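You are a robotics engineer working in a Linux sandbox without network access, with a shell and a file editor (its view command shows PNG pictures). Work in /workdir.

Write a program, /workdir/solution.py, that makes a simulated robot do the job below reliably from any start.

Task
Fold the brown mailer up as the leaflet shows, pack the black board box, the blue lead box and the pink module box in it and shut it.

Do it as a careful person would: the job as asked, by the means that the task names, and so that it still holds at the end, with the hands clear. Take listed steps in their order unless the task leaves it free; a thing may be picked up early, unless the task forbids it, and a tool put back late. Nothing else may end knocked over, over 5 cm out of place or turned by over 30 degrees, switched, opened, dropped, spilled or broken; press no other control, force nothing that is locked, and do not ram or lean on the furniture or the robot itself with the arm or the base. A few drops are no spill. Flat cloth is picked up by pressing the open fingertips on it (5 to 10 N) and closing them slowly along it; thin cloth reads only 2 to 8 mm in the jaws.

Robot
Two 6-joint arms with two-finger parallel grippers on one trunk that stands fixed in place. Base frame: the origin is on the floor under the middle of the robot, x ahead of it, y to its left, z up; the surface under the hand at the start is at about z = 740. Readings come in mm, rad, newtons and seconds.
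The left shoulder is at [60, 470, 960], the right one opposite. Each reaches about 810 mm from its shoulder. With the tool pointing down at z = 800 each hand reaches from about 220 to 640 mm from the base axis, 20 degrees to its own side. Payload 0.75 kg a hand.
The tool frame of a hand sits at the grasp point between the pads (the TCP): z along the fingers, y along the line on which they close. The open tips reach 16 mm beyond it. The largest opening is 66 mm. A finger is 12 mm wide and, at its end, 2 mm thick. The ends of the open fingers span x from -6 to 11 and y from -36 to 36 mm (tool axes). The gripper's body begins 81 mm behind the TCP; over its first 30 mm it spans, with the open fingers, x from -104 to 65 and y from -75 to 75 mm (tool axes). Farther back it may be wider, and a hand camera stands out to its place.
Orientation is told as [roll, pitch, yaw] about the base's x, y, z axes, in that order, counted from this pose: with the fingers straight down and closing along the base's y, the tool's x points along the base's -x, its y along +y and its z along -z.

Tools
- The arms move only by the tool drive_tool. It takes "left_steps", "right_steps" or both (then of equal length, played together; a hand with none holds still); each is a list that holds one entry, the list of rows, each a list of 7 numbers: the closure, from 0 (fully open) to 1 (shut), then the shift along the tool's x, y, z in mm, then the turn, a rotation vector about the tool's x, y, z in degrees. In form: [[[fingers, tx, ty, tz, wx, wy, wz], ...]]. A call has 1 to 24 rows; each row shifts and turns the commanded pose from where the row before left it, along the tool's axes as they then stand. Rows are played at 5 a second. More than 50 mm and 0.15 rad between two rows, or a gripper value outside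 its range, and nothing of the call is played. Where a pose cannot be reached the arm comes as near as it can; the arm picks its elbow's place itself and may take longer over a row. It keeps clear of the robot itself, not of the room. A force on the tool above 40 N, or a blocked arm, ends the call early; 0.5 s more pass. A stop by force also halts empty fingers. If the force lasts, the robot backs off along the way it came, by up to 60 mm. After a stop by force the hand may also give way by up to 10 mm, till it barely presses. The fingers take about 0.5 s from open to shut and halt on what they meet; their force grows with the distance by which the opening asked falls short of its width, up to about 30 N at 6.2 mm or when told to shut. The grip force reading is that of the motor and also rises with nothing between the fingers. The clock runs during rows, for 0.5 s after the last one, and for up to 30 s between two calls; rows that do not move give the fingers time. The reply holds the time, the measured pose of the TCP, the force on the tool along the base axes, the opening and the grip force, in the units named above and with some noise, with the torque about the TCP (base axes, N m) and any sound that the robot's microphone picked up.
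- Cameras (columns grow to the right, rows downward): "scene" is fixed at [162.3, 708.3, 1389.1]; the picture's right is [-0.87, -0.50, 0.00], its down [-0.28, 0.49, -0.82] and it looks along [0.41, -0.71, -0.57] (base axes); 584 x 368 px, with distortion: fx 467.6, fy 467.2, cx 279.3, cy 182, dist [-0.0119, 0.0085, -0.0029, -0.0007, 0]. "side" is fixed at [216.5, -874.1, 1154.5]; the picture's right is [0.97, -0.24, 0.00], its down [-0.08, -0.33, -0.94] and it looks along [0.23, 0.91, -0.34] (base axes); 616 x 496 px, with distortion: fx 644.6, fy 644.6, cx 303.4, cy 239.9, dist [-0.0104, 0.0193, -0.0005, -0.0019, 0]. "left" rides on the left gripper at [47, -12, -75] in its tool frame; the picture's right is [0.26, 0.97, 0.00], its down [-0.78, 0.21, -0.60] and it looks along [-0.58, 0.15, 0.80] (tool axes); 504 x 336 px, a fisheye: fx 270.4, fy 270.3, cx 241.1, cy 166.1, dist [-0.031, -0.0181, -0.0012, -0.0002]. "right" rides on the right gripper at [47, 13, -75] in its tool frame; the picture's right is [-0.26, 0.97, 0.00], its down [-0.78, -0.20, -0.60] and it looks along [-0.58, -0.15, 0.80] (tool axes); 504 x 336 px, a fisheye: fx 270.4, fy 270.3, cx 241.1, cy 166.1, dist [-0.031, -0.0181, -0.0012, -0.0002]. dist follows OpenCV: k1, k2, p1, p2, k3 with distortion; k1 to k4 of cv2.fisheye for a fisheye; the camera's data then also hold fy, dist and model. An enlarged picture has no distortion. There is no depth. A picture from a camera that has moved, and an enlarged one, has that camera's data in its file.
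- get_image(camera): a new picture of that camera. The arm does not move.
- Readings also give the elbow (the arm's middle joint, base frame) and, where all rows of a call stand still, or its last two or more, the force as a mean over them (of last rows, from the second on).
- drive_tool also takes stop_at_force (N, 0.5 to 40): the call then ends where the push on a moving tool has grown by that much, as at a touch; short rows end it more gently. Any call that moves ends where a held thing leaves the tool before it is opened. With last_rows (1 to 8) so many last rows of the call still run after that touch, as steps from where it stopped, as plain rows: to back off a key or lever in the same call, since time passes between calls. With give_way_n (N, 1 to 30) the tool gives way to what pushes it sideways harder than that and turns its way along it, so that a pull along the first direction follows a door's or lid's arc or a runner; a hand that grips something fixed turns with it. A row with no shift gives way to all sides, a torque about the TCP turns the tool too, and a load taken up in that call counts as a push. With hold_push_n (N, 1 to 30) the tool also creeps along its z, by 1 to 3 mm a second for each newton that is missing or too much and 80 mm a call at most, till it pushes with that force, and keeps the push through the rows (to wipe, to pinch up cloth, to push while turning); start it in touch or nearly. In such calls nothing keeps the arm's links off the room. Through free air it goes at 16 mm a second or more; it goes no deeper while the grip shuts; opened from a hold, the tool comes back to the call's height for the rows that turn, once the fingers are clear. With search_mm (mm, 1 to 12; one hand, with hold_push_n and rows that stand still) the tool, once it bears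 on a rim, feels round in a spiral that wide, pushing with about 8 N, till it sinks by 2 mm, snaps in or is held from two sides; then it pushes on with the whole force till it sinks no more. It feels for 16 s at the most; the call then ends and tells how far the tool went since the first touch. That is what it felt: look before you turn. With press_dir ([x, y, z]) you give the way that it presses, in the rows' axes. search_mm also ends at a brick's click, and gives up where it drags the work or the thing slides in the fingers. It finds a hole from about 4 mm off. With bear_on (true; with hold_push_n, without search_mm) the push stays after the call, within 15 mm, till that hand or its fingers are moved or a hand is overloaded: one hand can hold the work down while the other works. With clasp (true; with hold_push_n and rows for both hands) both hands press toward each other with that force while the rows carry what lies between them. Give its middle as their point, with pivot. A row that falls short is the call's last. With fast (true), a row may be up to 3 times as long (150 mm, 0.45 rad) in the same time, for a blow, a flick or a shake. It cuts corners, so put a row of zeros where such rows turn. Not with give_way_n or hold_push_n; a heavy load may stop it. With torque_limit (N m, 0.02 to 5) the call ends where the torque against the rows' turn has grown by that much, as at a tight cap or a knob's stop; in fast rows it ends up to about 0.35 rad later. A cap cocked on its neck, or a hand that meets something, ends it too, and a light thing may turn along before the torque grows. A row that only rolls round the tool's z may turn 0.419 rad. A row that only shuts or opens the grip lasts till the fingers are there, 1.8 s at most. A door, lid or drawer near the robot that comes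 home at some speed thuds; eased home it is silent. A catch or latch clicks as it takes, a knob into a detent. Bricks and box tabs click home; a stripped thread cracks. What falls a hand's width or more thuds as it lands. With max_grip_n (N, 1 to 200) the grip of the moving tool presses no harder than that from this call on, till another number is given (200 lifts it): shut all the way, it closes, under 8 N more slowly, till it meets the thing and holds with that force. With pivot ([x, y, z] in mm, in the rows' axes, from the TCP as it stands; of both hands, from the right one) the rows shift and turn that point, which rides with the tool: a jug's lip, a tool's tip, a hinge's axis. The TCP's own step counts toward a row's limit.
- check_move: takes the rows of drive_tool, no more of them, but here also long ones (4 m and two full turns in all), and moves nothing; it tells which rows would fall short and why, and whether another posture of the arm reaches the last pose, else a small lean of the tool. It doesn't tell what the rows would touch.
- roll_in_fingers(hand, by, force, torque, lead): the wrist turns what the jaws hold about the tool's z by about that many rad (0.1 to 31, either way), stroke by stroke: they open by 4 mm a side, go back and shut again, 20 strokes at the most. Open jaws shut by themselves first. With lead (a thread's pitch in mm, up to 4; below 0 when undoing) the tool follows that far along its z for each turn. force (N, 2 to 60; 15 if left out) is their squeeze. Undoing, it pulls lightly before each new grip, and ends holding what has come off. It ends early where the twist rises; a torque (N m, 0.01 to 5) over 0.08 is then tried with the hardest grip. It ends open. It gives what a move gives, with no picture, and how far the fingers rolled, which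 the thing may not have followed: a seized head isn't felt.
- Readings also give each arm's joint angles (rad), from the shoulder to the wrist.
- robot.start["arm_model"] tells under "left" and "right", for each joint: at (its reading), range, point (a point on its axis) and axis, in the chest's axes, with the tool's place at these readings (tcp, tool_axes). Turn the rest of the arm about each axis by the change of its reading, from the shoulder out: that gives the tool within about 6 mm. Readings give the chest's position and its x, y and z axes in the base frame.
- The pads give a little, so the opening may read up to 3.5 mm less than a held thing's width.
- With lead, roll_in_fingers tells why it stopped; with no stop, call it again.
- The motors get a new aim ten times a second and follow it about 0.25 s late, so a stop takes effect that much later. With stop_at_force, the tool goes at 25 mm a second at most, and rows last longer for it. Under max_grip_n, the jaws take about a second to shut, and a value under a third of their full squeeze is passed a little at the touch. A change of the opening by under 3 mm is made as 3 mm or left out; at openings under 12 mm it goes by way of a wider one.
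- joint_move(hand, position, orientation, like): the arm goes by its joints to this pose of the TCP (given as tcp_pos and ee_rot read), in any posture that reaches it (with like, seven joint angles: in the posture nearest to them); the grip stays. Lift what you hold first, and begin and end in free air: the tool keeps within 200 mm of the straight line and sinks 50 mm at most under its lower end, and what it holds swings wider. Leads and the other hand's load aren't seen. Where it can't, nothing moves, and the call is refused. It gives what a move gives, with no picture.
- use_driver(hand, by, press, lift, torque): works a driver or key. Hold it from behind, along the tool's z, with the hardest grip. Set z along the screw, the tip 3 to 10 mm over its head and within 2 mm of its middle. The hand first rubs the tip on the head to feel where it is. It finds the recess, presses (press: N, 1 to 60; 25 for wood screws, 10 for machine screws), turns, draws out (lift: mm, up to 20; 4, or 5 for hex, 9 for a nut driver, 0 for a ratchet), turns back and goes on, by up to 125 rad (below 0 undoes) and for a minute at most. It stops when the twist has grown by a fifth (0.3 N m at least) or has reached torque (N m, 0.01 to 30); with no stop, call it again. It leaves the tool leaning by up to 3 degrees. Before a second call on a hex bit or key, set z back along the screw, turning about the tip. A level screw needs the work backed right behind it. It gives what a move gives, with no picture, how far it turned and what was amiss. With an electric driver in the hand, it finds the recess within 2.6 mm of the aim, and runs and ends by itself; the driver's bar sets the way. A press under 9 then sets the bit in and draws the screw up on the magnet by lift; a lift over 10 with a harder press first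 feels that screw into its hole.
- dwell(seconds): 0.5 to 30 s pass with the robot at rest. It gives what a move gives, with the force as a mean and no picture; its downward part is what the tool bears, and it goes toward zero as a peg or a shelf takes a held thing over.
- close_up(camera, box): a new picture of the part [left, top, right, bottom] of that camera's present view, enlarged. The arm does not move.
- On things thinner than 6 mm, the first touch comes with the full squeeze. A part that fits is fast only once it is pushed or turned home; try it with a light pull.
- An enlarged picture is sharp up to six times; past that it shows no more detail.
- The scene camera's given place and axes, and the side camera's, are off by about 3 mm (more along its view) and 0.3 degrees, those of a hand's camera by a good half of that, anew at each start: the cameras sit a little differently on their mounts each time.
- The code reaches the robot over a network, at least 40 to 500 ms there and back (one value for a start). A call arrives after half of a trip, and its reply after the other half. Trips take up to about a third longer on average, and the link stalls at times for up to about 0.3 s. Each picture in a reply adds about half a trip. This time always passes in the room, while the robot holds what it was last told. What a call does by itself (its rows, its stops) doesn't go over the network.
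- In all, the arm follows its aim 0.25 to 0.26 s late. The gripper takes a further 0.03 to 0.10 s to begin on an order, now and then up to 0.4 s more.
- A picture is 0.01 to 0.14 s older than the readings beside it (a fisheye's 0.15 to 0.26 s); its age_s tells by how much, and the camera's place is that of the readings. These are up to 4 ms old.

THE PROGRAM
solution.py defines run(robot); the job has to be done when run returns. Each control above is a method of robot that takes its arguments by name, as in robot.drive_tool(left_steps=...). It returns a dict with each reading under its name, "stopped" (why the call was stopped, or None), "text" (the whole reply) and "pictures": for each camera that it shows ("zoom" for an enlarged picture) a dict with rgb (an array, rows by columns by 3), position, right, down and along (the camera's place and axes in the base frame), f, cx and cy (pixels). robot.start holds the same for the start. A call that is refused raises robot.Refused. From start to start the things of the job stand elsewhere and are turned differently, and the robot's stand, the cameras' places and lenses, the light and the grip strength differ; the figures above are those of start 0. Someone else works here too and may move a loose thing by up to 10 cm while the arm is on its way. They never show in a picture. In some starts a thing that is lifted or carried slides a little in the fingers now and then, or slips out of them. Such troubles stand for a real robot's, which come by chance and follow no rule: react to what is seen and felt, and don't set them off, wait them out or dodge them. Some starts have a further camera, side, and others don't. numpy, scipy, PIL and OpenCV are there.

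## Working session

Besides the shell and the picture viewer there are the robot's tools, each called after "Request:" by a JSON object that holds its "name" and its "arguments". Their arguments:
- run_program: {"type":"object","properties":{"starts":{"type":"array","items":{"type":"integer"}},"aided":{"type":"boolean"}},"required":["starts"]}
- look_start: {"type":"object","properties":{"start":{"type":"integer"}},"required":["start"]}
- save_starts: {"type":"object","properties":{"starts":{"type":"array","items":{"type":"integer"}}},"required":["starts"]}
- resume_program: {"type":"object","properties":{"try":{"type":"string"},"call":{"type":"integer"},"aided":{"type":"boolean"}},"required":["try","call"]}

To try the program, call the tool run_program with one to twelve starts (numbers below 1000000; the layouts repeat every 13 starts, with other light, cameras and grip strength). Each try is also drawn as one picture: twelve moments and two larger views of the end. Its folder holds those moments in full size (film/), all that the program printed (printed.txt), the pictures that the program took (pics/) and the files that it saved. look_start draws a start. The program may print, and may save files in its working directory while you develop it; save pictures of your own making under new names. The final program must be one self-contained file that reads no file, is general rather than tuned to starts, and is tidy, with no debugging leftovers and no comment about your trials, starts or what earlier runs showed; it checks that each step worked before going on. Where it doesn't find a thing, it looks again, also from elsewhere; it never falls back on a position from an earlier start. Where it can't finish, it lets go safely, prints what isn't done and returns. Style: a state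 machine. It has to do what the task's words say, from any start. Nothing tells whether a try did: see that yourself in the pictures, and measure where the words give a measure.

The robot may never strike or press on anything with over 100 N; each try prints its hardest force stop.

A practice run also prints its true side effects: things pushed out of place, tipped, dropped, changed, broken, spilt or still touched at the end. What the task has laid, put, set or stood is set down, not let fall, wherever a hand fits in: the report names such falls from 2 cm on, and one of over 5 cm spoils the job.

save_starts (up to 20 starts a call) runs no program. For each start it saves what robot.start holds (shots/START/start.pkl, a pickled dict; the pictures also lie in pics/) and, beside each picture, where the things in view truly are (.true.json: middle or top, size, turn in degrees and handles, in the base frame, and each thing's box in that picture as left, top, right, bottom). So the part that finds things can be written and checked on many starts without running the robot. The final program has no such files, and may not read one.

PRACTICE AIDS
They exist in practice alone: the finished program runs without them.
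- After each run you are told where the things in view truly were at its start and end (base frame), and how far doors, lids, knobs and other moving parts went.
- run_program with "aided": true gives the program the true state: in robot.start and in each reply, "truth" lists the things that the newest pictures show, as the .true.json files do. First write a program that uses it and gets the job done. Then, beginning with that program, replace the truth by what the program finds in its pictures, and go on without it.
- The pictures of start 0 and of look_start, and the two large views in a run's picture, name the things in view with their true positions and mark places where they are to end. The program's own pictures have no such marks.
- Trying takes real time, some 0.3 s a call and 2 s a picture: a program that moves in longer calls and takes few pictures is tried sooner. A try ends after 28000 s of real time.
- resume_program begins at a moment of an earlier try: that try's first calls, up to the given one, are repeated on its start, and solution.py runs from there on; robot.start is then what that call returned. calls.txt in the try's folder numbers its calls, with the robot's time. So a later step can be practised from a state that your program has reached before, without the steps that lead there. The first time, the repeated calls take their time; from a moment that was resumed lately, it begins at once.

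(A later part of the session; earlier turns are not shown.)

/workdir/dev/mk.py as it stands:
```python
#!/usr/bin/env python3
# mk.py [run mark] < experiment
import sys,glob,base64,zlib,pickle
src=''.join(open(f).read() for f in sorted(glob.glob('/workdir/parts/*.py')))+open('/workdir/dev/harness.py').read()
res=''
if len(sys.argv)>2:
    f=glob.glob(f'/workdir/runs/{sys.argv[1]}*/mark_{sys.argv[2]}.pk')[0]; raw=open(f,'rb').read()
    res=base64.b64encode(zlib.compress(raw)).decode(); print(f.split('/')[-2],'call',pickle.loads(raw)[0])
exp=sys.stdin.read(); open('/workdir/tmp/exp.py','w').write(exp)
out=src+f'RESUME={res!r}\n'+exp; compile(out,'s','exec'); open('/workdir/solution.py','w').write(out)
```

```bash
cd /workdir; ls; ls parts tmp runs; cat parts/10_geometry.py parts/30_motion.py
```

```text
dev
parts
pics
runs
shots
solution.py
start0
tmp
parts:
10_geometry.py
20_vision.py
30_motion.py
40_job.py

runs:
002_start0
003_start0
004_start0
005_start0
006_start3
007_start0
007_start4
008_start0
009_start0
010_start0
011_start0
012_start0
013_start5
014_start5
015_start5
016_start5
017_start5
018_start5
019_start5
020_start5
021_start5
022_start5
023_start5
024_start5
025_start5
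026_start5
027_start5
028_start5

tmp:
0070c00left.png
0070c01left.png
0070c02left.png
0070c03left.png
0070c04left.png
0070c05left.png
0070c06left.png
0070c07left.png
0070c08left.png
0070c09left.png
0070c10left.png
0070c11left.png
0070c12right.png
0070c13right.png
0070c14right.png
0070c15right.png
0070c16right.png
0070c17right.png
0070c18right.png
0070c19right.png
0070c20right.png
0070c21right.png
0070c22right.png
0070c23right.png
0074c00left.png
0074c01left.png
0074c02left.png
0074c03left.png
0074c04left.png
0074c05left.png
0074c06left.png
0074c07left.png
0074c08left.png
0074c09left.png
0074c10left.png
0074c11left.png
0074c12right.png
0074c13right.png
0074c14right.png
0074c15right.png
0074c16right.png
0074c17right.png
0074c18right.png
0074c19right.png
0074c20right.png
0074c21right.png
0074c22right.png
0074c23right.png
a.png
cal.py
e.py
e2.py
exp.py
fitK.py
geo.py
leaf.png
m.png
rect.png
rect.py
rect_raw.png
s1.py
s2.py
scenes.png
t1.py
t2.py
t3.py
top.py
import cv2
import numpy as np
from scipy.optimize import least_squares
from scipy.spatial.transform import Rotation

HANDS = ("left", "right")
SIGN = {"left": 1, "right": -1}
OTHER = {"left": "right", "right": "left"}
TABLE = 740.0
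UP = np.array([0.0, 0.0, 1.0])
DOWNWARD = np.diag([-1.0, 1.0, -1.0])


# ---------------------------------------------------------------- geometry

def unit(v):
    v = np.asarray(v, float)
    return v / (np.linalg.norm(v, axis=-1, keepdims=True) + 1e-12)


def sind(a):
    return np.sin(np.radians(a))


def cosd(a):
    return np.cos(np.radians(a))


def wrap(a, period=360.0):
    return (a + period / 2) % period - period / 2


def from_rotvec(v):
    t = np.linalg.norm(v)
    if t < 1e-12:
        return np.eye(3)
    x, y, z = np.asarray(v) / t
    k = np.array([[0, -z, y], [z, 0, -x], [-y, x, 0]])
    return np.eye(3) + np.sin(t) * k + (1 - np.cos(t)) * k @ k


def to_rotvec(m):
    return Rotation.from_matrix(m).as_rotvec()


def turn(axis, degrees):
    return from_rotvec(unit(axis) * np.radians(degrees))


def attitude(hand, yaw=0.0, lean=0.0, pitch=0.0, roll=0.0):
    """Tool axes, told for the left hand and mirrored for the right. From pointing down, roll
    spins the tool, pitch swings the fingers ahead, lean swings them inward, and yaw turns all
    that about the vertical."""
    s = SIGN[hand]
    return (turn(UP, s * yaw) @ turn([-s, 0, 0], lean) @ turn([0, -1, 0], pitch)
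            @ turn(UP, s * roll) @ DOWNWARD)


class Kinematics:
    """The six turning joints of one arm, from robot.start["arm_model"]."""

    JOINTS = [0, 1, 3, 4, 5, 6]

    def __init__(self, start, hand):
        model = start["arm_model"][hand]
        chest = np.array([0.0, 0.0, round(start["chest position"][2])])
        self.home = np.array(model["at"])[self.JOINTS]
        self.limits = np.array(model["range"])[self.JOINTS]
        self.points = np.array(model["point"])[self.JOINTS] + chest
        self.axes = unit(np.array(model["axis"])[self.JOINTS])
        self.tcp = np.array(model["tcp"]) + chest
        self.tool = Rotation.from_matrix(np.array(model["tool_axes"]).T).as_matrix()

    def chain(self, q):
        """TCP, tool axes, and each joint's point and axis."""
        rot, shift, points, axes = np.eye(3), np.zeros(3), [], []
        for point, axis, angle in zip(self.points, self.axes, q - self.home):
            points.append(rot @ point + shift)
            axes.append(rot @ axis)
            step = from_rotvec(axis * angle)
            shift = shift + rot @ (point - step @ point)
            rot = rot @ step
        return rot @ self.tcp + shift, rot @ self.tool, np.array(points), np.array(axes)

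    def forward(self, q):
        return self.chain(q)[:2]

    def inverse(self, p, rot, q):
        """The joint angles nearest to q for a pose, and the miss in mm."""
        q = np.array(q, float)
        for _ in range(40):
            here, axes_now, points, axes = self.chain(q)
            miss = np.r_[p - here, 200 * to_rotvec(rot @ axes_now.T)]
            if np.abs(miss).max() < 0.02:
                break
            jac = np.vstack([np.cross(axes, here - points).T, 200 * axes.T])
            step = np.linalg.solve(jac.T @ jac + 4 * np.eye(6), jac.T @ miss)
            step *= min(1.0, 0.4 / (np.abs(step).max() + 1e-12))
            q = np.clip(q + step, self.limits[:, 0] + 0.03, self.limits[:, 1] - 0.03)
        return q, float(np.linalg.norm(miss))


# ---------------------------------------------------------------- the mailer
# Its frame lies on the table under the middle of the floor panel: u toward the
# lid, v to the left, z up. Panels are given as they lie in the flat blank.

CARD = 3.0
WALL_U, WALL_V, WALL_H = 56.5, 103.2, 58.0
EAR_V, RIM_V, INNER_V, EDGE_V = 100.0, 161.4, 168.0, 225.0
LID_U, TUCK_U, WING_V = 114.5, 224.5, 91.5


def mirrored(half):
    return half + [(u, -v) for u, v in half[::-1] if v]


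def make_panels():
    """name: (parent, a point of the crease, its axis, outline)."""
    panels = {
        "floor": (None, None, None, mirrored([(-WALL_U, WALL_V), (WALL_U, WALL_V)])),
        "front": ("floor", (-WALL_U, 0), (0, 1), mirrored(
            [(-104, 0), (-107, 7.4), (-114.5, 10.5), (-114.5, 100.5), (-WALL_U, 100.5)])),
        "back": ("floor", (WALL_U, 0), (0, -1), mirrored([(WALL_U, 100.5), (LID_U, 100.5)])),
        "lid": ("back", (LID_U, 0), (0, -1), mirrored([(LID_U, 93), (225.5, 93)])),
        "tuck": ("lid", (TUCK_U, 0), (0, -1), mirrored(
            [(TUCK_U, 88.5), (255, 88.5), (263, 87), (270.5, 82), (275.5, 75), (277, 66)])),
    }
    ear = [(59.5, EAR_V), (59.5, 149), (64, 153), (97, 153), (111, 128), (112.5, EAR_V)]
    wing = [(116, WING_V), (116, 95), (122, 108), (132, 120), (146, 132), (162, 141),
            (201, 141), (218.5, WING_V)]
    for side, s in SIGN.items():
        for name, parent, crease, outline in (
                ("front ear", "front", EAR_V, [(-u, v) for u, v in ear]),
                ("back ear", "back", EAR_V, ear),
                ("wing", "lid", WING_V, wing),
                ("outer", "floor", WALL_V,
                 [(-57.5, WALL_V), (-57.5, RIM_V + 1), (57.5, RIM_V + 1), (57.5, WALL_V)]),
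                ("rim", side + " outer", RIM_V,
                 [(-54, RIM_V), (-54, INNER_V), (54, INNER_V), (54, RIM_V)]),
                ("inner", side + " rim", INNER_V,
                 [(-54, INNER_V), (-51.5, EDGE_V), (-40, EDGE_V), (-38, 228), (-21, 228),
                  (-19, EDGE_V), (19, EDGE_V), (21, 228), (38, 228), (40, EDGE_V),
                  (51.5, EDGE_V), (54, INNER_V)])):
            panels[f"{side} {name}"] = (
                parent, (0, s * crease), (s, 0), [(u, s * v) for u, v in outline])
    return panels


PANELS = make_panels()
CREASES = [name for name in PANELS if name != "floor"]


def sided(hand, name):
    """The full name of a panel, on that hand's side where there are two."""
    return name if name in PANELS else f"{hand} {name}"


def border_samples(outline, step=5.0):
    """Points along an outline and the outward normals there."""
    poly = np.array(outline, float)
    nxt = np.roll(poly, -1, 0)
    sense = np.sign((poly[:, 0] * nxt[:, 1] - poly[:, 1] * nxt[:, 0]).sum())
    points, normals = [], []
    for a, b in zip(poly, nxt):
        length = np.linalg.norm(b - a)
        if length < 8:
            continue
        t = (b - a) / length
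        n = max(1, int((length - 3) // step))
        for d in (np.arange(n) + 0.5) / n * (length - 3) + 1.5:
            points.append([*(a + t * d), CARD / 2])
            normals.append([sense * t[1], -sense * t[0], 0])
    return np.array(points), np.array(normals)


def dense_outline(outline, step=12.0):
    poly = np.array(outline, float)
    pieces = [np.linspace(a, b, int(np.linalg.norm(b - a) // step) + 1, endpoint=False)
              for a, b in zip(poly, np.roll(poly, -1, 0))]
    flat = np.vstack(pieces)
    return np.c_[flat, np.full(len(flat), CARD / 2)]


BORDERS = {name: border_samples(panel[3]) for name, panel in PANELS.items()}
OUTLINES = {name: dense_outline(panel[3]) for name, panel in PANELS.items()}


class Mailer:
    """Where the mailer lies and how far each crease is folded, in mm and degrees."""

    def __init__(self, x, y, heading, angles=None, z=TABLE):
        self.x, self.y, self.z, self.heading = x, y, z, heading
        self.angles = dict(angles or dict.fromkeys(CREASES, 0.0))

    @property
    def origin(self):
        return np.array([self.x, self.y, self.z])

    @property
    def axes(self):
        return turn(UP, self.heading)

    def to_base(self, p):
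        return self.origin + np.asarray(p, float) @ self.axes.T

    def to_local(self, p):
        return (np.asarray(p, float) - self.origin) @ self.axes

    def changed(self, keys=(), steps=()):
        """A copy with steps added to its place or to its creases."""
        other = Mailer(self.x, self.y, self.heading, self.angles, self.z)
        for key, step in zip(keys, steps):
            if key in other.angles:
                other.angles[key] += step
            else:
                setattr(other, key, getattr(other, key) + step)
        return other

    def supposing(self, angles):
        other = self.changed()
        other.angles.update(angles)
        return other

    def frames(self):
        """For each panel the rotation and shift that take blank points to the base frame."""
        frames = {"floor": (self.axes, self.origin)}
        for name in CREASES:
            parent, point, axis, _ = PANELS[name]
            rot, shift = frames[parent]
            fold = turn([*axis, 0], self.angles[name])
            point = np.array([*point, CARD / 2])
            frames[name] = (rot @ fold, shift + rot @ (point - fold @ point))
        return frames



# ---------------------------------------------------------------- arms

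TIP = 16.0      # from the TCP to the fingertips
JAW = 33.0      # from the TCP to one open finger


class Trouble(Exception):
    """A step did not go as meant."""


class Goal:
    """A waypoint of the fingertips, in the base frame. What is left out stays as it is.

    finger picks a point beside the middle, force is what the tips are to push with,
    pace is the mm per row and rows the least number of rows."""

    def __init__(self, point=None, axes=None, shift=(0, 0, 0), grip=None, force=None,
                 finger=0.0, pace=30.0, rows=1):
        self.point, self.axes, self.shift, self.finger = point, axes, shift, finger
        self.grip, self.force, self.pace, self.rows = grip, force, pace, rows


class Arm:
    """One soft arm: its joints as read, as aimed at, and the pose that is commanded."""

    STIFFNESS = np.array([43.0, 265.0, 227.0, 10.0, 37.0, 10.4])    # N m per rad
    DEAD_BAND = np.radians([0.1, 0.08, 0.1, 0.25, 0.2, 0.5])

    def __init__(self, start, hand):
        self.kin = Kinematics(start, hand)
        self.q = self.kin.home
        self.offsets, self.sense, self.grip = np.zeros(6), np.zeros(6), 0.0
        self.let_be()

    def let_be(self):
        """Take the place where the arm stands as its aim and command."""
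        self.aim, self.command = self.q, self.kin.forward(self.q)
        self.force, self.trim = np.zeros(3), np.zeros(6)

    def pose(self, q=None):
        """The true fingertip point and tool axes."""
        tcp, axes = self.kin.forward((self.q if q is None else q) + self.offsets)
        return tcp + TIP * axes[:, 2], axes

    def lag(self):
        return self.pose()[0] - self.pose(self.aim)[0]

    def solve(self, tip, axes, q):
        q, miss = self.kin.inverse(tip - TIP * axes[:, 2], axes, q + self.offsets)
        return q - self.offsets, miss

    def plan(self, goals):
        """Joint angles, grip and force, row by row."""
        steps = [(self.aim, self.grip, self.force)]
        for goal in goals:
            steps += self.leg(goal, *steps[-1])
        return steps[1:]

    def leg(self, goal, q, grip, force):
        """The rows to one goal; the wrist spins the long way round if its stop is in the way."""
        tip, axes = self.pose(q)
        start = tip + goal.finger * axes[:, 1]
        way = (start if goal.point is None else goal.point) + goal.shift - start
        change = np.eye(3) if goal.axes is None else axes.T @ goal.axes
        tilt = unit(np.cross(UP, change[:, 2])) * np.arccos(np.clip(change[2, 2], -1, 1))
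        spin = to_rotvec(from_rotvec(-tilt) @ change)[2]
        gain = np.zeros(3) if goal.force is None else goal.force - force
        grip = grip if goal.grip is None else goal.grip
        for spin in (spin, spin - np.copysign(2 * np.pi, spin)):
            count = int(np.ceil(max(goal.rows, np.linalg.norm(way) / goal.pace,
                                    np.linalg.norm([*tilt, spin]) / 0.105)))
            steps, joints = [], q
            for part in np.arange(1, count + 1) / count:
                now = axes @ from_rotvec(tilt * part) @ from_rotvec(spin * part * UP)
                joints, miss = self.solve(start + way * part - goal.finger * now[:, 1], now, joints)
                steps.append((joints, grip, force + gain * part))
            if miss < 6:
                return steps
        raise Trouble(f"the place {np.round(start + way)} is out of reach")

    def lead(self, q, force):
        """How far the joints must be commanded ahead to beat friction and to push."""
        tcp, axes, points, joints = self.kin.chain(q + self.offsets)
        torque = np.cross(joints, tcp + TIP * axes[:, 2] - points) @ force / 1000
        shoulder = np.interp(np.hypot(*(tcp - points[1])[:2]), [330, 600], [0.5, 1.3])
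        friction = np.where(self.sense > 0, [0.3, 0.45, 0.35, 0.2, 0.15, 0.2],
                            [0.3, shoulder, 0.4, 0.2, 0.15, 0.2])
        return torque / self.STIFFNESS + np.radians(friction) * self.sense + self.trim

    def row(self, q, grip, force):
        self.sense = np.clip(self.sense + (q - self.aim) / np.radians(0.1), -1, 1)
        self.aim, self.grip, self.force = q, grip, force
        (tcp, axes), (new_tcp, new_axes) = self.command, self.kin.forward(q + self.lead(q, force))
        shift, swing = axes.T @ (new_tcp - tcp), to_rotvec(axes.T @ new_axes)
        scale = 1 / max(1, np.linalg.norm(shift) / 49.5, np.linalg.norm(swing) / 0.149)
        self.command = (tcp + axes @ shift * scale, axes @ from_rotvec(swing * scale))
        return [float(grip), *(shift * scale).tolist(), *np.degrees(swing * scale).tolist()]

    def correct(self):
        """Lead on the joints that stick short of their aim."""
        miss = self.aim - self.q
        off = np.abs(miss) > self.DEAD_BAND
        onward = np.sign(miss) == np.sign(self.sense)
        self.trim = np.where(off, (self.trim + 0.8 * miss) * onward, self.trim)
        self.sense = np.where(off, np.sign(miss), self.sense)
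        return [(self.aim, self.grip, self.force)]


class Body:
    """Both arms, moved along waypoints."""

    def __init__(self, robot):
        self.robot, self.reply = robot, robot.start
        self.arms = {hand: Arm(robot.start, hand) for hand in HANDS}

    def move(self, ways, settle=False, **options):
        """ways gives a list of goals for each hand that is to move; they run together."""
        plans = {hand: self.arms[hand].plan(goals) for hand, goals in ways.items()}
        for hand in ways:
            self.arms[hand].trim = np.zeros(6)
        self.play(plans, **options)
        for _ in range(3 if settle else 0):
            lagging = [hand for hand in ways if np.linalg.norm(self.arms[hand].lag()) > 1.2]
            if lagging:
                self.play({hand: self.arms[hand].correct() for hand in lagging})

    def play(self, plans, **options):
        length = max(map(len, plans.values()))
        for first in range(0, length, 24):
            indices = range(first, min(first + 24, length))
            steps = {hand + "_steps": [[self.arms[hand].row(*plan[min(i, len(plan) - 1)])
                                        for i in indices]] for hand, plan in plans.items()}
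            self.reply = self.robot.drive_tool(**steps, **options)
            for hand, arm in self.arms.items():
                arm.q = np.array(self.reply[hand + "_joint angles"])[Kinematics.JOINTS]
            if self.reply["stopped"]:
                for hand in plans:
                    self.arms[hand].let_be()
                raise Trouble(f"the arm was stopped: {self.reply['stopped']}")

    def gap(self, hand):
        return self.reply[hand + "_finger_gap"]


# ---------------------------------------------------------------- cameras

class Eyes:
    """Takes pictures and knows how far each camera sits from its given place."""

    PLACE = ("x", "y", "heading")

    def __init__(self, robot, arms):
        self.robot, self.arms = robot, arms
        self.fixed = [name for name in ("scene", "side") if name in robot.start["pictures"]]
        self.nudges = {name: np.zeros(6) for name in [*HANDS, *self.fixed]}
        self.white = {}

    def shoot(self, name):
        view = dict(self.robot.get_image(camera=name)["pictures"][name], name=name)
        if name in HANDS:
            view["q"] = self.arms[name].q
        return view

    def learn_colours(self, views):
        for name in {view["name"] for view in views}:
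            found = [table_colour(view) for view in views if view["name"] == name]
            found = [colour for colour in found if colour is not None]
            self.white[name] = np.median(found, 0) if found else np.full(3, 180.0)
        for view in views:
            view["colours"] = balanced(view, self.white[view["name"]])

    def placed(self, view):
        """A picture with its camera's true place."""
        cam = nudged_camera(view, self.nudges[view["name"]])
        if view["name"] not in HANDS:
            return cam
        arm = self.arms[view["name"]]
        tcp, axes = arm.kin.forward(view["q"])
        true_tcp, true_axes = arm.kin.forward(view["q"] + arm.offsets)
        rot = true_axes @ axes.T
        return moved_camera(cam, rot, true_tcp - rot @ tcp)

    def look(self, *names):
        views = [self.shoot(name) for name in names]
        return [self.placed(dict(view, colours=balanced(view, self.white[view["name"]])))
                for view in views]

    def calibrate(self, views, mailer):
        """Fit the blank's place, the joints' offsets and the cameras' mounts to the pictures."""
        def model(x):
            blocks = x[3:].reshape(-1, 6)
            for hand, block in zip(HANDS, blocks):
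                self.arms[hand].offsets = np.radians(block)
            self.nudges = dict(zip(self.nudges, blocks[2:]))
            return [self.placed(view) for view in views], mailer.changed(self.PLACE, x)

        spreads = ([15, 15, 4] + [1.5, 0.5, 0.6, 3, 0.7, 3] * 2 + ([1.7] * 3 + [0.18] * 3) * 2
                   + [3, 3, 6, 0.3, 0.3, 0.3] * len(self.fixed))
        x, _, agree = fit_contours(model, spreads, [40, 40, 30, 20, 12, 6, 4, 3])
        return model(x)[1], agree
```

```bash
cd /workdir; cat parts/40_job.py; cat tmp/e.py; cat harness.py; cat mk.py
```

```text
# ---------------------------------------------------------------- the job

HOLD = 22.0         # N asked of a hand that pins the mailer
EDGE_PUSH = 4.5     # N asked of a finger that lifts a flap by its edge
LIFT_STEPS = np.r_[7.5:20:0.75, 20:40:1.25]


class Job:
    def __init__(self, robot):
        self.body = Body(robot)
        self.arms, self.move = self.body.arms, self.body.move
        self.eyes = Eyes(robot, self.arms)
        self.mailer = None

    def at(self, hand, u, v, z, pose=None, push=None, finger=0.0, **more):
        """A goal in the mailer's frame, told for the left hand and mirrored for the right."""
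        s, m = SIGN[hand], self.mailer
        if pose is not None:
            more["axes"] = m.axes @ attitude(hand, *pose)
        if push is not None:
            more["force"] = m.axes @ (np.array(push, float) * [1, s, 1])
        return Goal(m.to_base([u, s * v, z]), finger=s * finger, **more)

    def on(self, hand, panel, point, angles, pose=None, push=None, ride=False, **more):
        """A goal at a point of a panel, told in the flat blank, for the creases at these angles.
        The push turns with the panel; the pose does so with ride."""
        s = SIGN[hand]
        folded = self.mailer.supposing({sided(hand, name): a for name, a in angles.items()})
        rot, shift = folded.frames()[sided(hand, panel)]
        goal = self.at(hand, 0, 0, 0, pose, **more)
        goal.point = rot @ (np.array(point, float) * [1, s, 1]) + shift
        if ride:
            goal.axes = rot @ attitude(hand, *pose)
        if push is not None:
            goal.force = rot @ (np.array(push, float) * [1, s, 1])
        return goal

    def place_of(self, hand, finger=0.0):
        """Where the fingertips are, in the terms of at()."""
        tip, axes = self.arms[hand].pose()
        return self.mailer.to_local(tip + SIGN[hand] * finger * axes[:, 1]) * [1, SIGN[hand], 1]

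    def shifted(self, hand, way):
        """Note that the mailer has moved this way, in the terms of at()."""
        step = self.mailer.axes @ (way * [1, SIGN[hand], 1])
        self.mailer = self.mailer.changed(("x", "y"), step)

    def hold(self, hand, u, v, pose, back=0):
        """Pin the mailer to the table with the shut fingertips."""
        self.move({hand: [self.at(hand, u - back, v, 75, pose, grip=1.0),
                          self.at(hand, u - back, v, 20), self.at(hand, u, v, 16)]}, settle=True)
        self.move({hand: [self.at(hand, u, v, 4, pace=6),
                          Goal(force=-HOLD * UP, rows=2)]})

    def let_go(self, *hands, height=70):
        self.move({hand: [Goal(force=np.zeros(3), rows=2), Goal(shift=8 * UP, pace=4),
                          Goal(shift=(height - 8) * UP)] for hand in hands})

    def brace(self, hand, push, rows=4):
        """The goal for the holding hand that answers this push of the working hand."""
        force = self.mailer.axes @ (np.array(push, float) * [1, SIGN[hand], 1])
        return {OTHER[hand]: [Goal(force=-HOLD * UP - force, rows=rows)]}

    def catch_edge(self, hand, panel, u, v, inward, pose):
        """Push one open finger along the table against a flat flap's edge and lift that edge
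        a little. Gives the height at which the fingertip reads on the edge."""
        edge, inward = np.array([u, v, 0.0]), np.array([*inward, 0.0])
        before, push = edge - 9 * inward, EDGE_PUSH * inward

        def at(point, **more):
            return self.at(hand, *point, finger=JAW, **more)

        self.move({hand: [at(before + 70 * UP, pose=pose, grip=0.0)]})
        for attempt in range(5):
            self.move({hand: [at(before + 13 * UP)]}, settle=True)
            self.move({hand: [at(before - 3 * UP, pace=5, push=-2 * UP), Goal(rows=2)]})
            level = self.place_of(hand, JAW)[2]
            self.move({hand: [at(edge + (level - 0.5) * UP, push=push - 1.5 * UP, rows=6),
                              Goal(rows=4)], **self.brace(hand, 0.85 * push, rows=7)})
            met = (self.place_of(hand, JAW) - edge) @ inward
            self.move({hand: [at(edge + (level + 1) * UP, push=push, rows=8),
                              at(edge + (level + 3) * UP, rows=4), Goal(rows=2),
                              at(edge + (level + 7) * UP, rows=6)]})
            lifted = (self.place_of(hand, JAW) - edge) @ inward
            print(panel, round(level, 1), round(met, 1), round(lifted, 1))
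            if lifted - met < 4 and lifted < 13:
                self.shifted(hand, max(lifted - 3, 0) * inward)
                return level
            self.move({hand: [at(before + 18 * UP, push=(0, 0, 0), rows=3)],
                       **self.brace(hand, (0, 0, 0))})
        raise Trouble(f"the edge of the {panel} slips off the finger")

    def slide(self, x, y, heading, v=195):
        """Draw the mailer over the table with a fingertip of each hand on a side flap."""
        pose, start = (0, 20), self.mailer
        self.move({hand: [self.at(hand, 0, v, 75, pose, grip=1.0), self.at(hand, 0, v, 14)]
                   for hand in HANDS}, settle=True)
        self.move({hand: [self.at(hand, 0, v, 4, pace=5), Goal(force=-5 * UP, rows=2)]
                   for hand in HANDS})
        ways = {hand: [] for hand in HANDS}
        last = {hand: self.at(hand, 0, v, 4).point for hand in HANDS}
        for part in np.linspace(0, 1, 7)[1:]:
            steps = part * np.array([x - start.x, y - start.y, heading - start.heading])
            self.mailer = start.changed(Eyes.PLACE, steps)
            for hand in HANDS:
                goal = self.at(hand, 0, v, 4, pose, pace=10)
                goal.force, last[hand] = unit(goal.point - last[hand]) - 5 * UP, goal.point
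                ways[hand].append(goal)
        self.move(ways)
        self.let_go(*HANDS)

    def survey(self):
        """Find the blank, and learn from it where the hands and cameras truly are."""
        views = [self.eyes.shoot(name) for name in self.eyes.nudges]
        self.eyes.learn_colours(views)
        blank, score = find_blank(views)
        x, y = np.clip([blank.x, blank.y], [330, -70], [380, 30])
        views = []
        for dx, dy, z, *pose in ((-30, 150, 160, 30, 30, -15), (0, 140, 120, 0, 20, 0),
                                 (-40, 150, 170, -25, 0, -8), (20, 150, 110, -55, 0, 15),
                                 (50, 190, 140, -85, 0, 0)):
            self.move({hand: [Goal(np.array([x + dx, y + s * dy, TABLE + z]),
                                   attitude(hand, *pose), grip=1.0), Goal(rows=2)]
                       for hand, s in SIGN.items()})
            views += [self.eyes.shoot(hand) for hand in HANDS]
        views += [self.eyes.shoot(name) for name in self.eyes.fixed]
        self.eyes.learn_colours(views)
        blank, score = find_blank(views)
        self.mailer, agree = self.eyes.calibrate(views, blank)
        print(score, agree, [np.degrees(a.offsets) for a in self.arms.values()])
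def front_ear(j,H):
    P=(80,0); k=dict(finger=-JAW,pace=6)
    j.move({H:[j.at(H,-80,150,110,P,grip=0.,finger=-JAW),j.at(H,-78,138,70,finger=-JAW),j.at(H,-77,136,22,finger=-JAW)]},settle=True)
    j.move({H:[j.at(H,u,v,22,**k) for u,v in((-50,134),(-30,122),(-22,100),(-24,80),(-30,68))]})
    j.move({H:[j.at(H,-58,66,22,grip=.45,rows=3),j.at(H,-55,66,22,grip=1.,rows=4)]}); say(j,H,'pinch'); see(j,save=False,cam=H)
    j.move({H:[Goal(grip=.4,rows=3),j.at(H,-58,70,100)]}); j.mailer.angles[H+' front ear']=92
def back_ear(j,H):
    b0=j.mailer.angles['back']
    def g(t,r=42,off=0,**k): return j.on(H,'back ear',(56.5+24,100+r,np.interp(t,[0,60,100],[-9,-7,-4])-off),{'back ear':t,'back':b0-12*max(0,-cosd(t))},(0,50,np.interp(t,[0,40,140,170],[0,10,12,22]),-70),**k)
    j.move({H:[j.at(H,-20,200,110,(0,30,0,-30),grip=1.),g(0,95,9),g(0,42,9)]},settle=True)
    j.move({H:[g(t,push=(0,0,np.interp(t,[0,170],[.3,1.6]))) for t in range(0,175,6)]}); say(j,H,'bear'); see(j,at=(30,0,50),size=400,cam='scene' if H=='right' else 'side')
    j.mailer.angles[H+' back ear']=92
    j.move({H:[g(t,push=(0,0,0)) for t in range(160,69,-10)]+[j.at(H,20,190,70),j.at(H,-60,210,130,(0,20,0,0))]})
def run(robot):
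    j=begin(robot); L,R='left','right'; A=lambda:j.mailer.angles
    see(j,use=True,save=False); A().update(back=80,lid=15); j.slide(398,-20,0); see(j,use=True,save=False)
    j.move({L:[j.at(L,-60,210,130,(0,15,5,188))]}); j.hold(L,-8,22,(0,25,0,188),back=10)
    V=55; lv=j.place_of(L)[2]
    j.move({L:[Goal(force=-4*UP,rows=2),j.at(L,-8,22,lv,(0,25,-26,188)),j.at(L,-8,22,lv+6,push=(0,0,0),rows=4)],R:[j.at(R,-122,V,70,(84,22,-8),grip=0.,finger=JAW)]})
    j.move({R:[j.at(R,-122,V,12,finger=JAW)]},settle=True); see(j,'tilt',at=(-40,0,40),size=400)
    def f(a,on=1,**k):
        g=np.interp(a,[110,150],[0,.3]); d=max(0,63-a)
        return j.on(R,'front',(-114.5+11*cosd(d),V,-11*sind(d)),{'front':a},(np.interp(a,[50,160],[84,74]),np.interp(a,[60,100],[22,16]),np.interp(a,[20,100],[-8,-14])),on*np.array([np.interp(a,[20,60,100],[3,1,1.5]),0,np.interp(a,[10,20,160],[1,3,4])]),finger=JAW*(1-g),grip=g,**k)
    j.move({R:[j.at(R,-122,V,2,finger=JAW,pace=5),f(12,0,pace=4)]}); see(j,'under',save=False)
    j.move({L:[j.at(L,-8,22,4,(0,25,0,188),push=(-2,0,-HOLD),rows=8)],R:[f(13,rows=6)]}); say(j,R,13,JAW); see(j,'down',save=False)
    for a0,a1,br in((15,45,3),(48,105,3.5)):
        j.move({R:[f(a) for a in range(a0,a1+1,3)],**j.brace(R,(br,0,0),rows=8)}); say(j,R,a1,JAW); T=see(j,at=(-40,0,40),size=400)
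        if T.get('front',0)<15 and not DRY: return
    j.move({R:[f(a,0) for a in range(100,44,-8)],**j.brace(R,(0,0,0))}); see(j,save=False)
    j.move({L:[Goal(force=np.zeros(3),rows=2),Goal(shift=10*UP,pace=5),j.at(L,22,22,14,(0,25,0,188)),j.at(L,22,22,4,pace=5),Goal(force=-HOLD*UP,rows=2)]})
    j.move({R:[f(a,min(1,(a-40)/50)) for a in range(50,121,5)],**j.brace(R,(3.5,0,0),rows=10)}); say(j,R,120,JAW); see(j,save=False)
    j.move({R:[f(a) for a in range(125,176,5)],**j.brace(R,(.5,0,0),rows=10)}); say(j,R,175,JAW*.7); see(j,at=(-40,0,40),size=400)
    A()['front']=88; j.move({R:[f(a,0) for a in range(165,74,-10)]+[j.at(R,-85,65,85,(75,10),finger=JAW)],**j.brace(R,(0,0,0))})
    see(j,'rel',at=(-40,0,40),size=400,use=True); mark(j,'h')
    j.move({L:[Goal(force=np.zeros(3),rows=2),Goal(shift=10*UP,pace=5),j.at(L,-5,20,30)]}); j.hold(L,-2,55,(0,20,5,188),back=10); front_ear(j,R); back_ear(j,R); see(j,'ears',at=(0,0,40),size=400,use=True,cam='scene')
    j.move({L:[Goal(force=np.zeros(3),rows=2),Goal(shift=10*UP,pace=5),j.at(L,-15,55,100),j.at(L,-60,210,130),j.at(L,-60,210,130,(0,10,0,60))]}); j.move({R:[j.at(R,-60,210,130,(0,15,5,188))]}); j.hold(R,-2,45,(0,18,5,188),back=10)
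    front_ear(j,L); back_ear(j,L); see(j,'ears',at=(0,0,40),size=400,use=True); mark(j,'i')cat: harness.py: No such file or directory
cat: mk.py: No such file or directory
```

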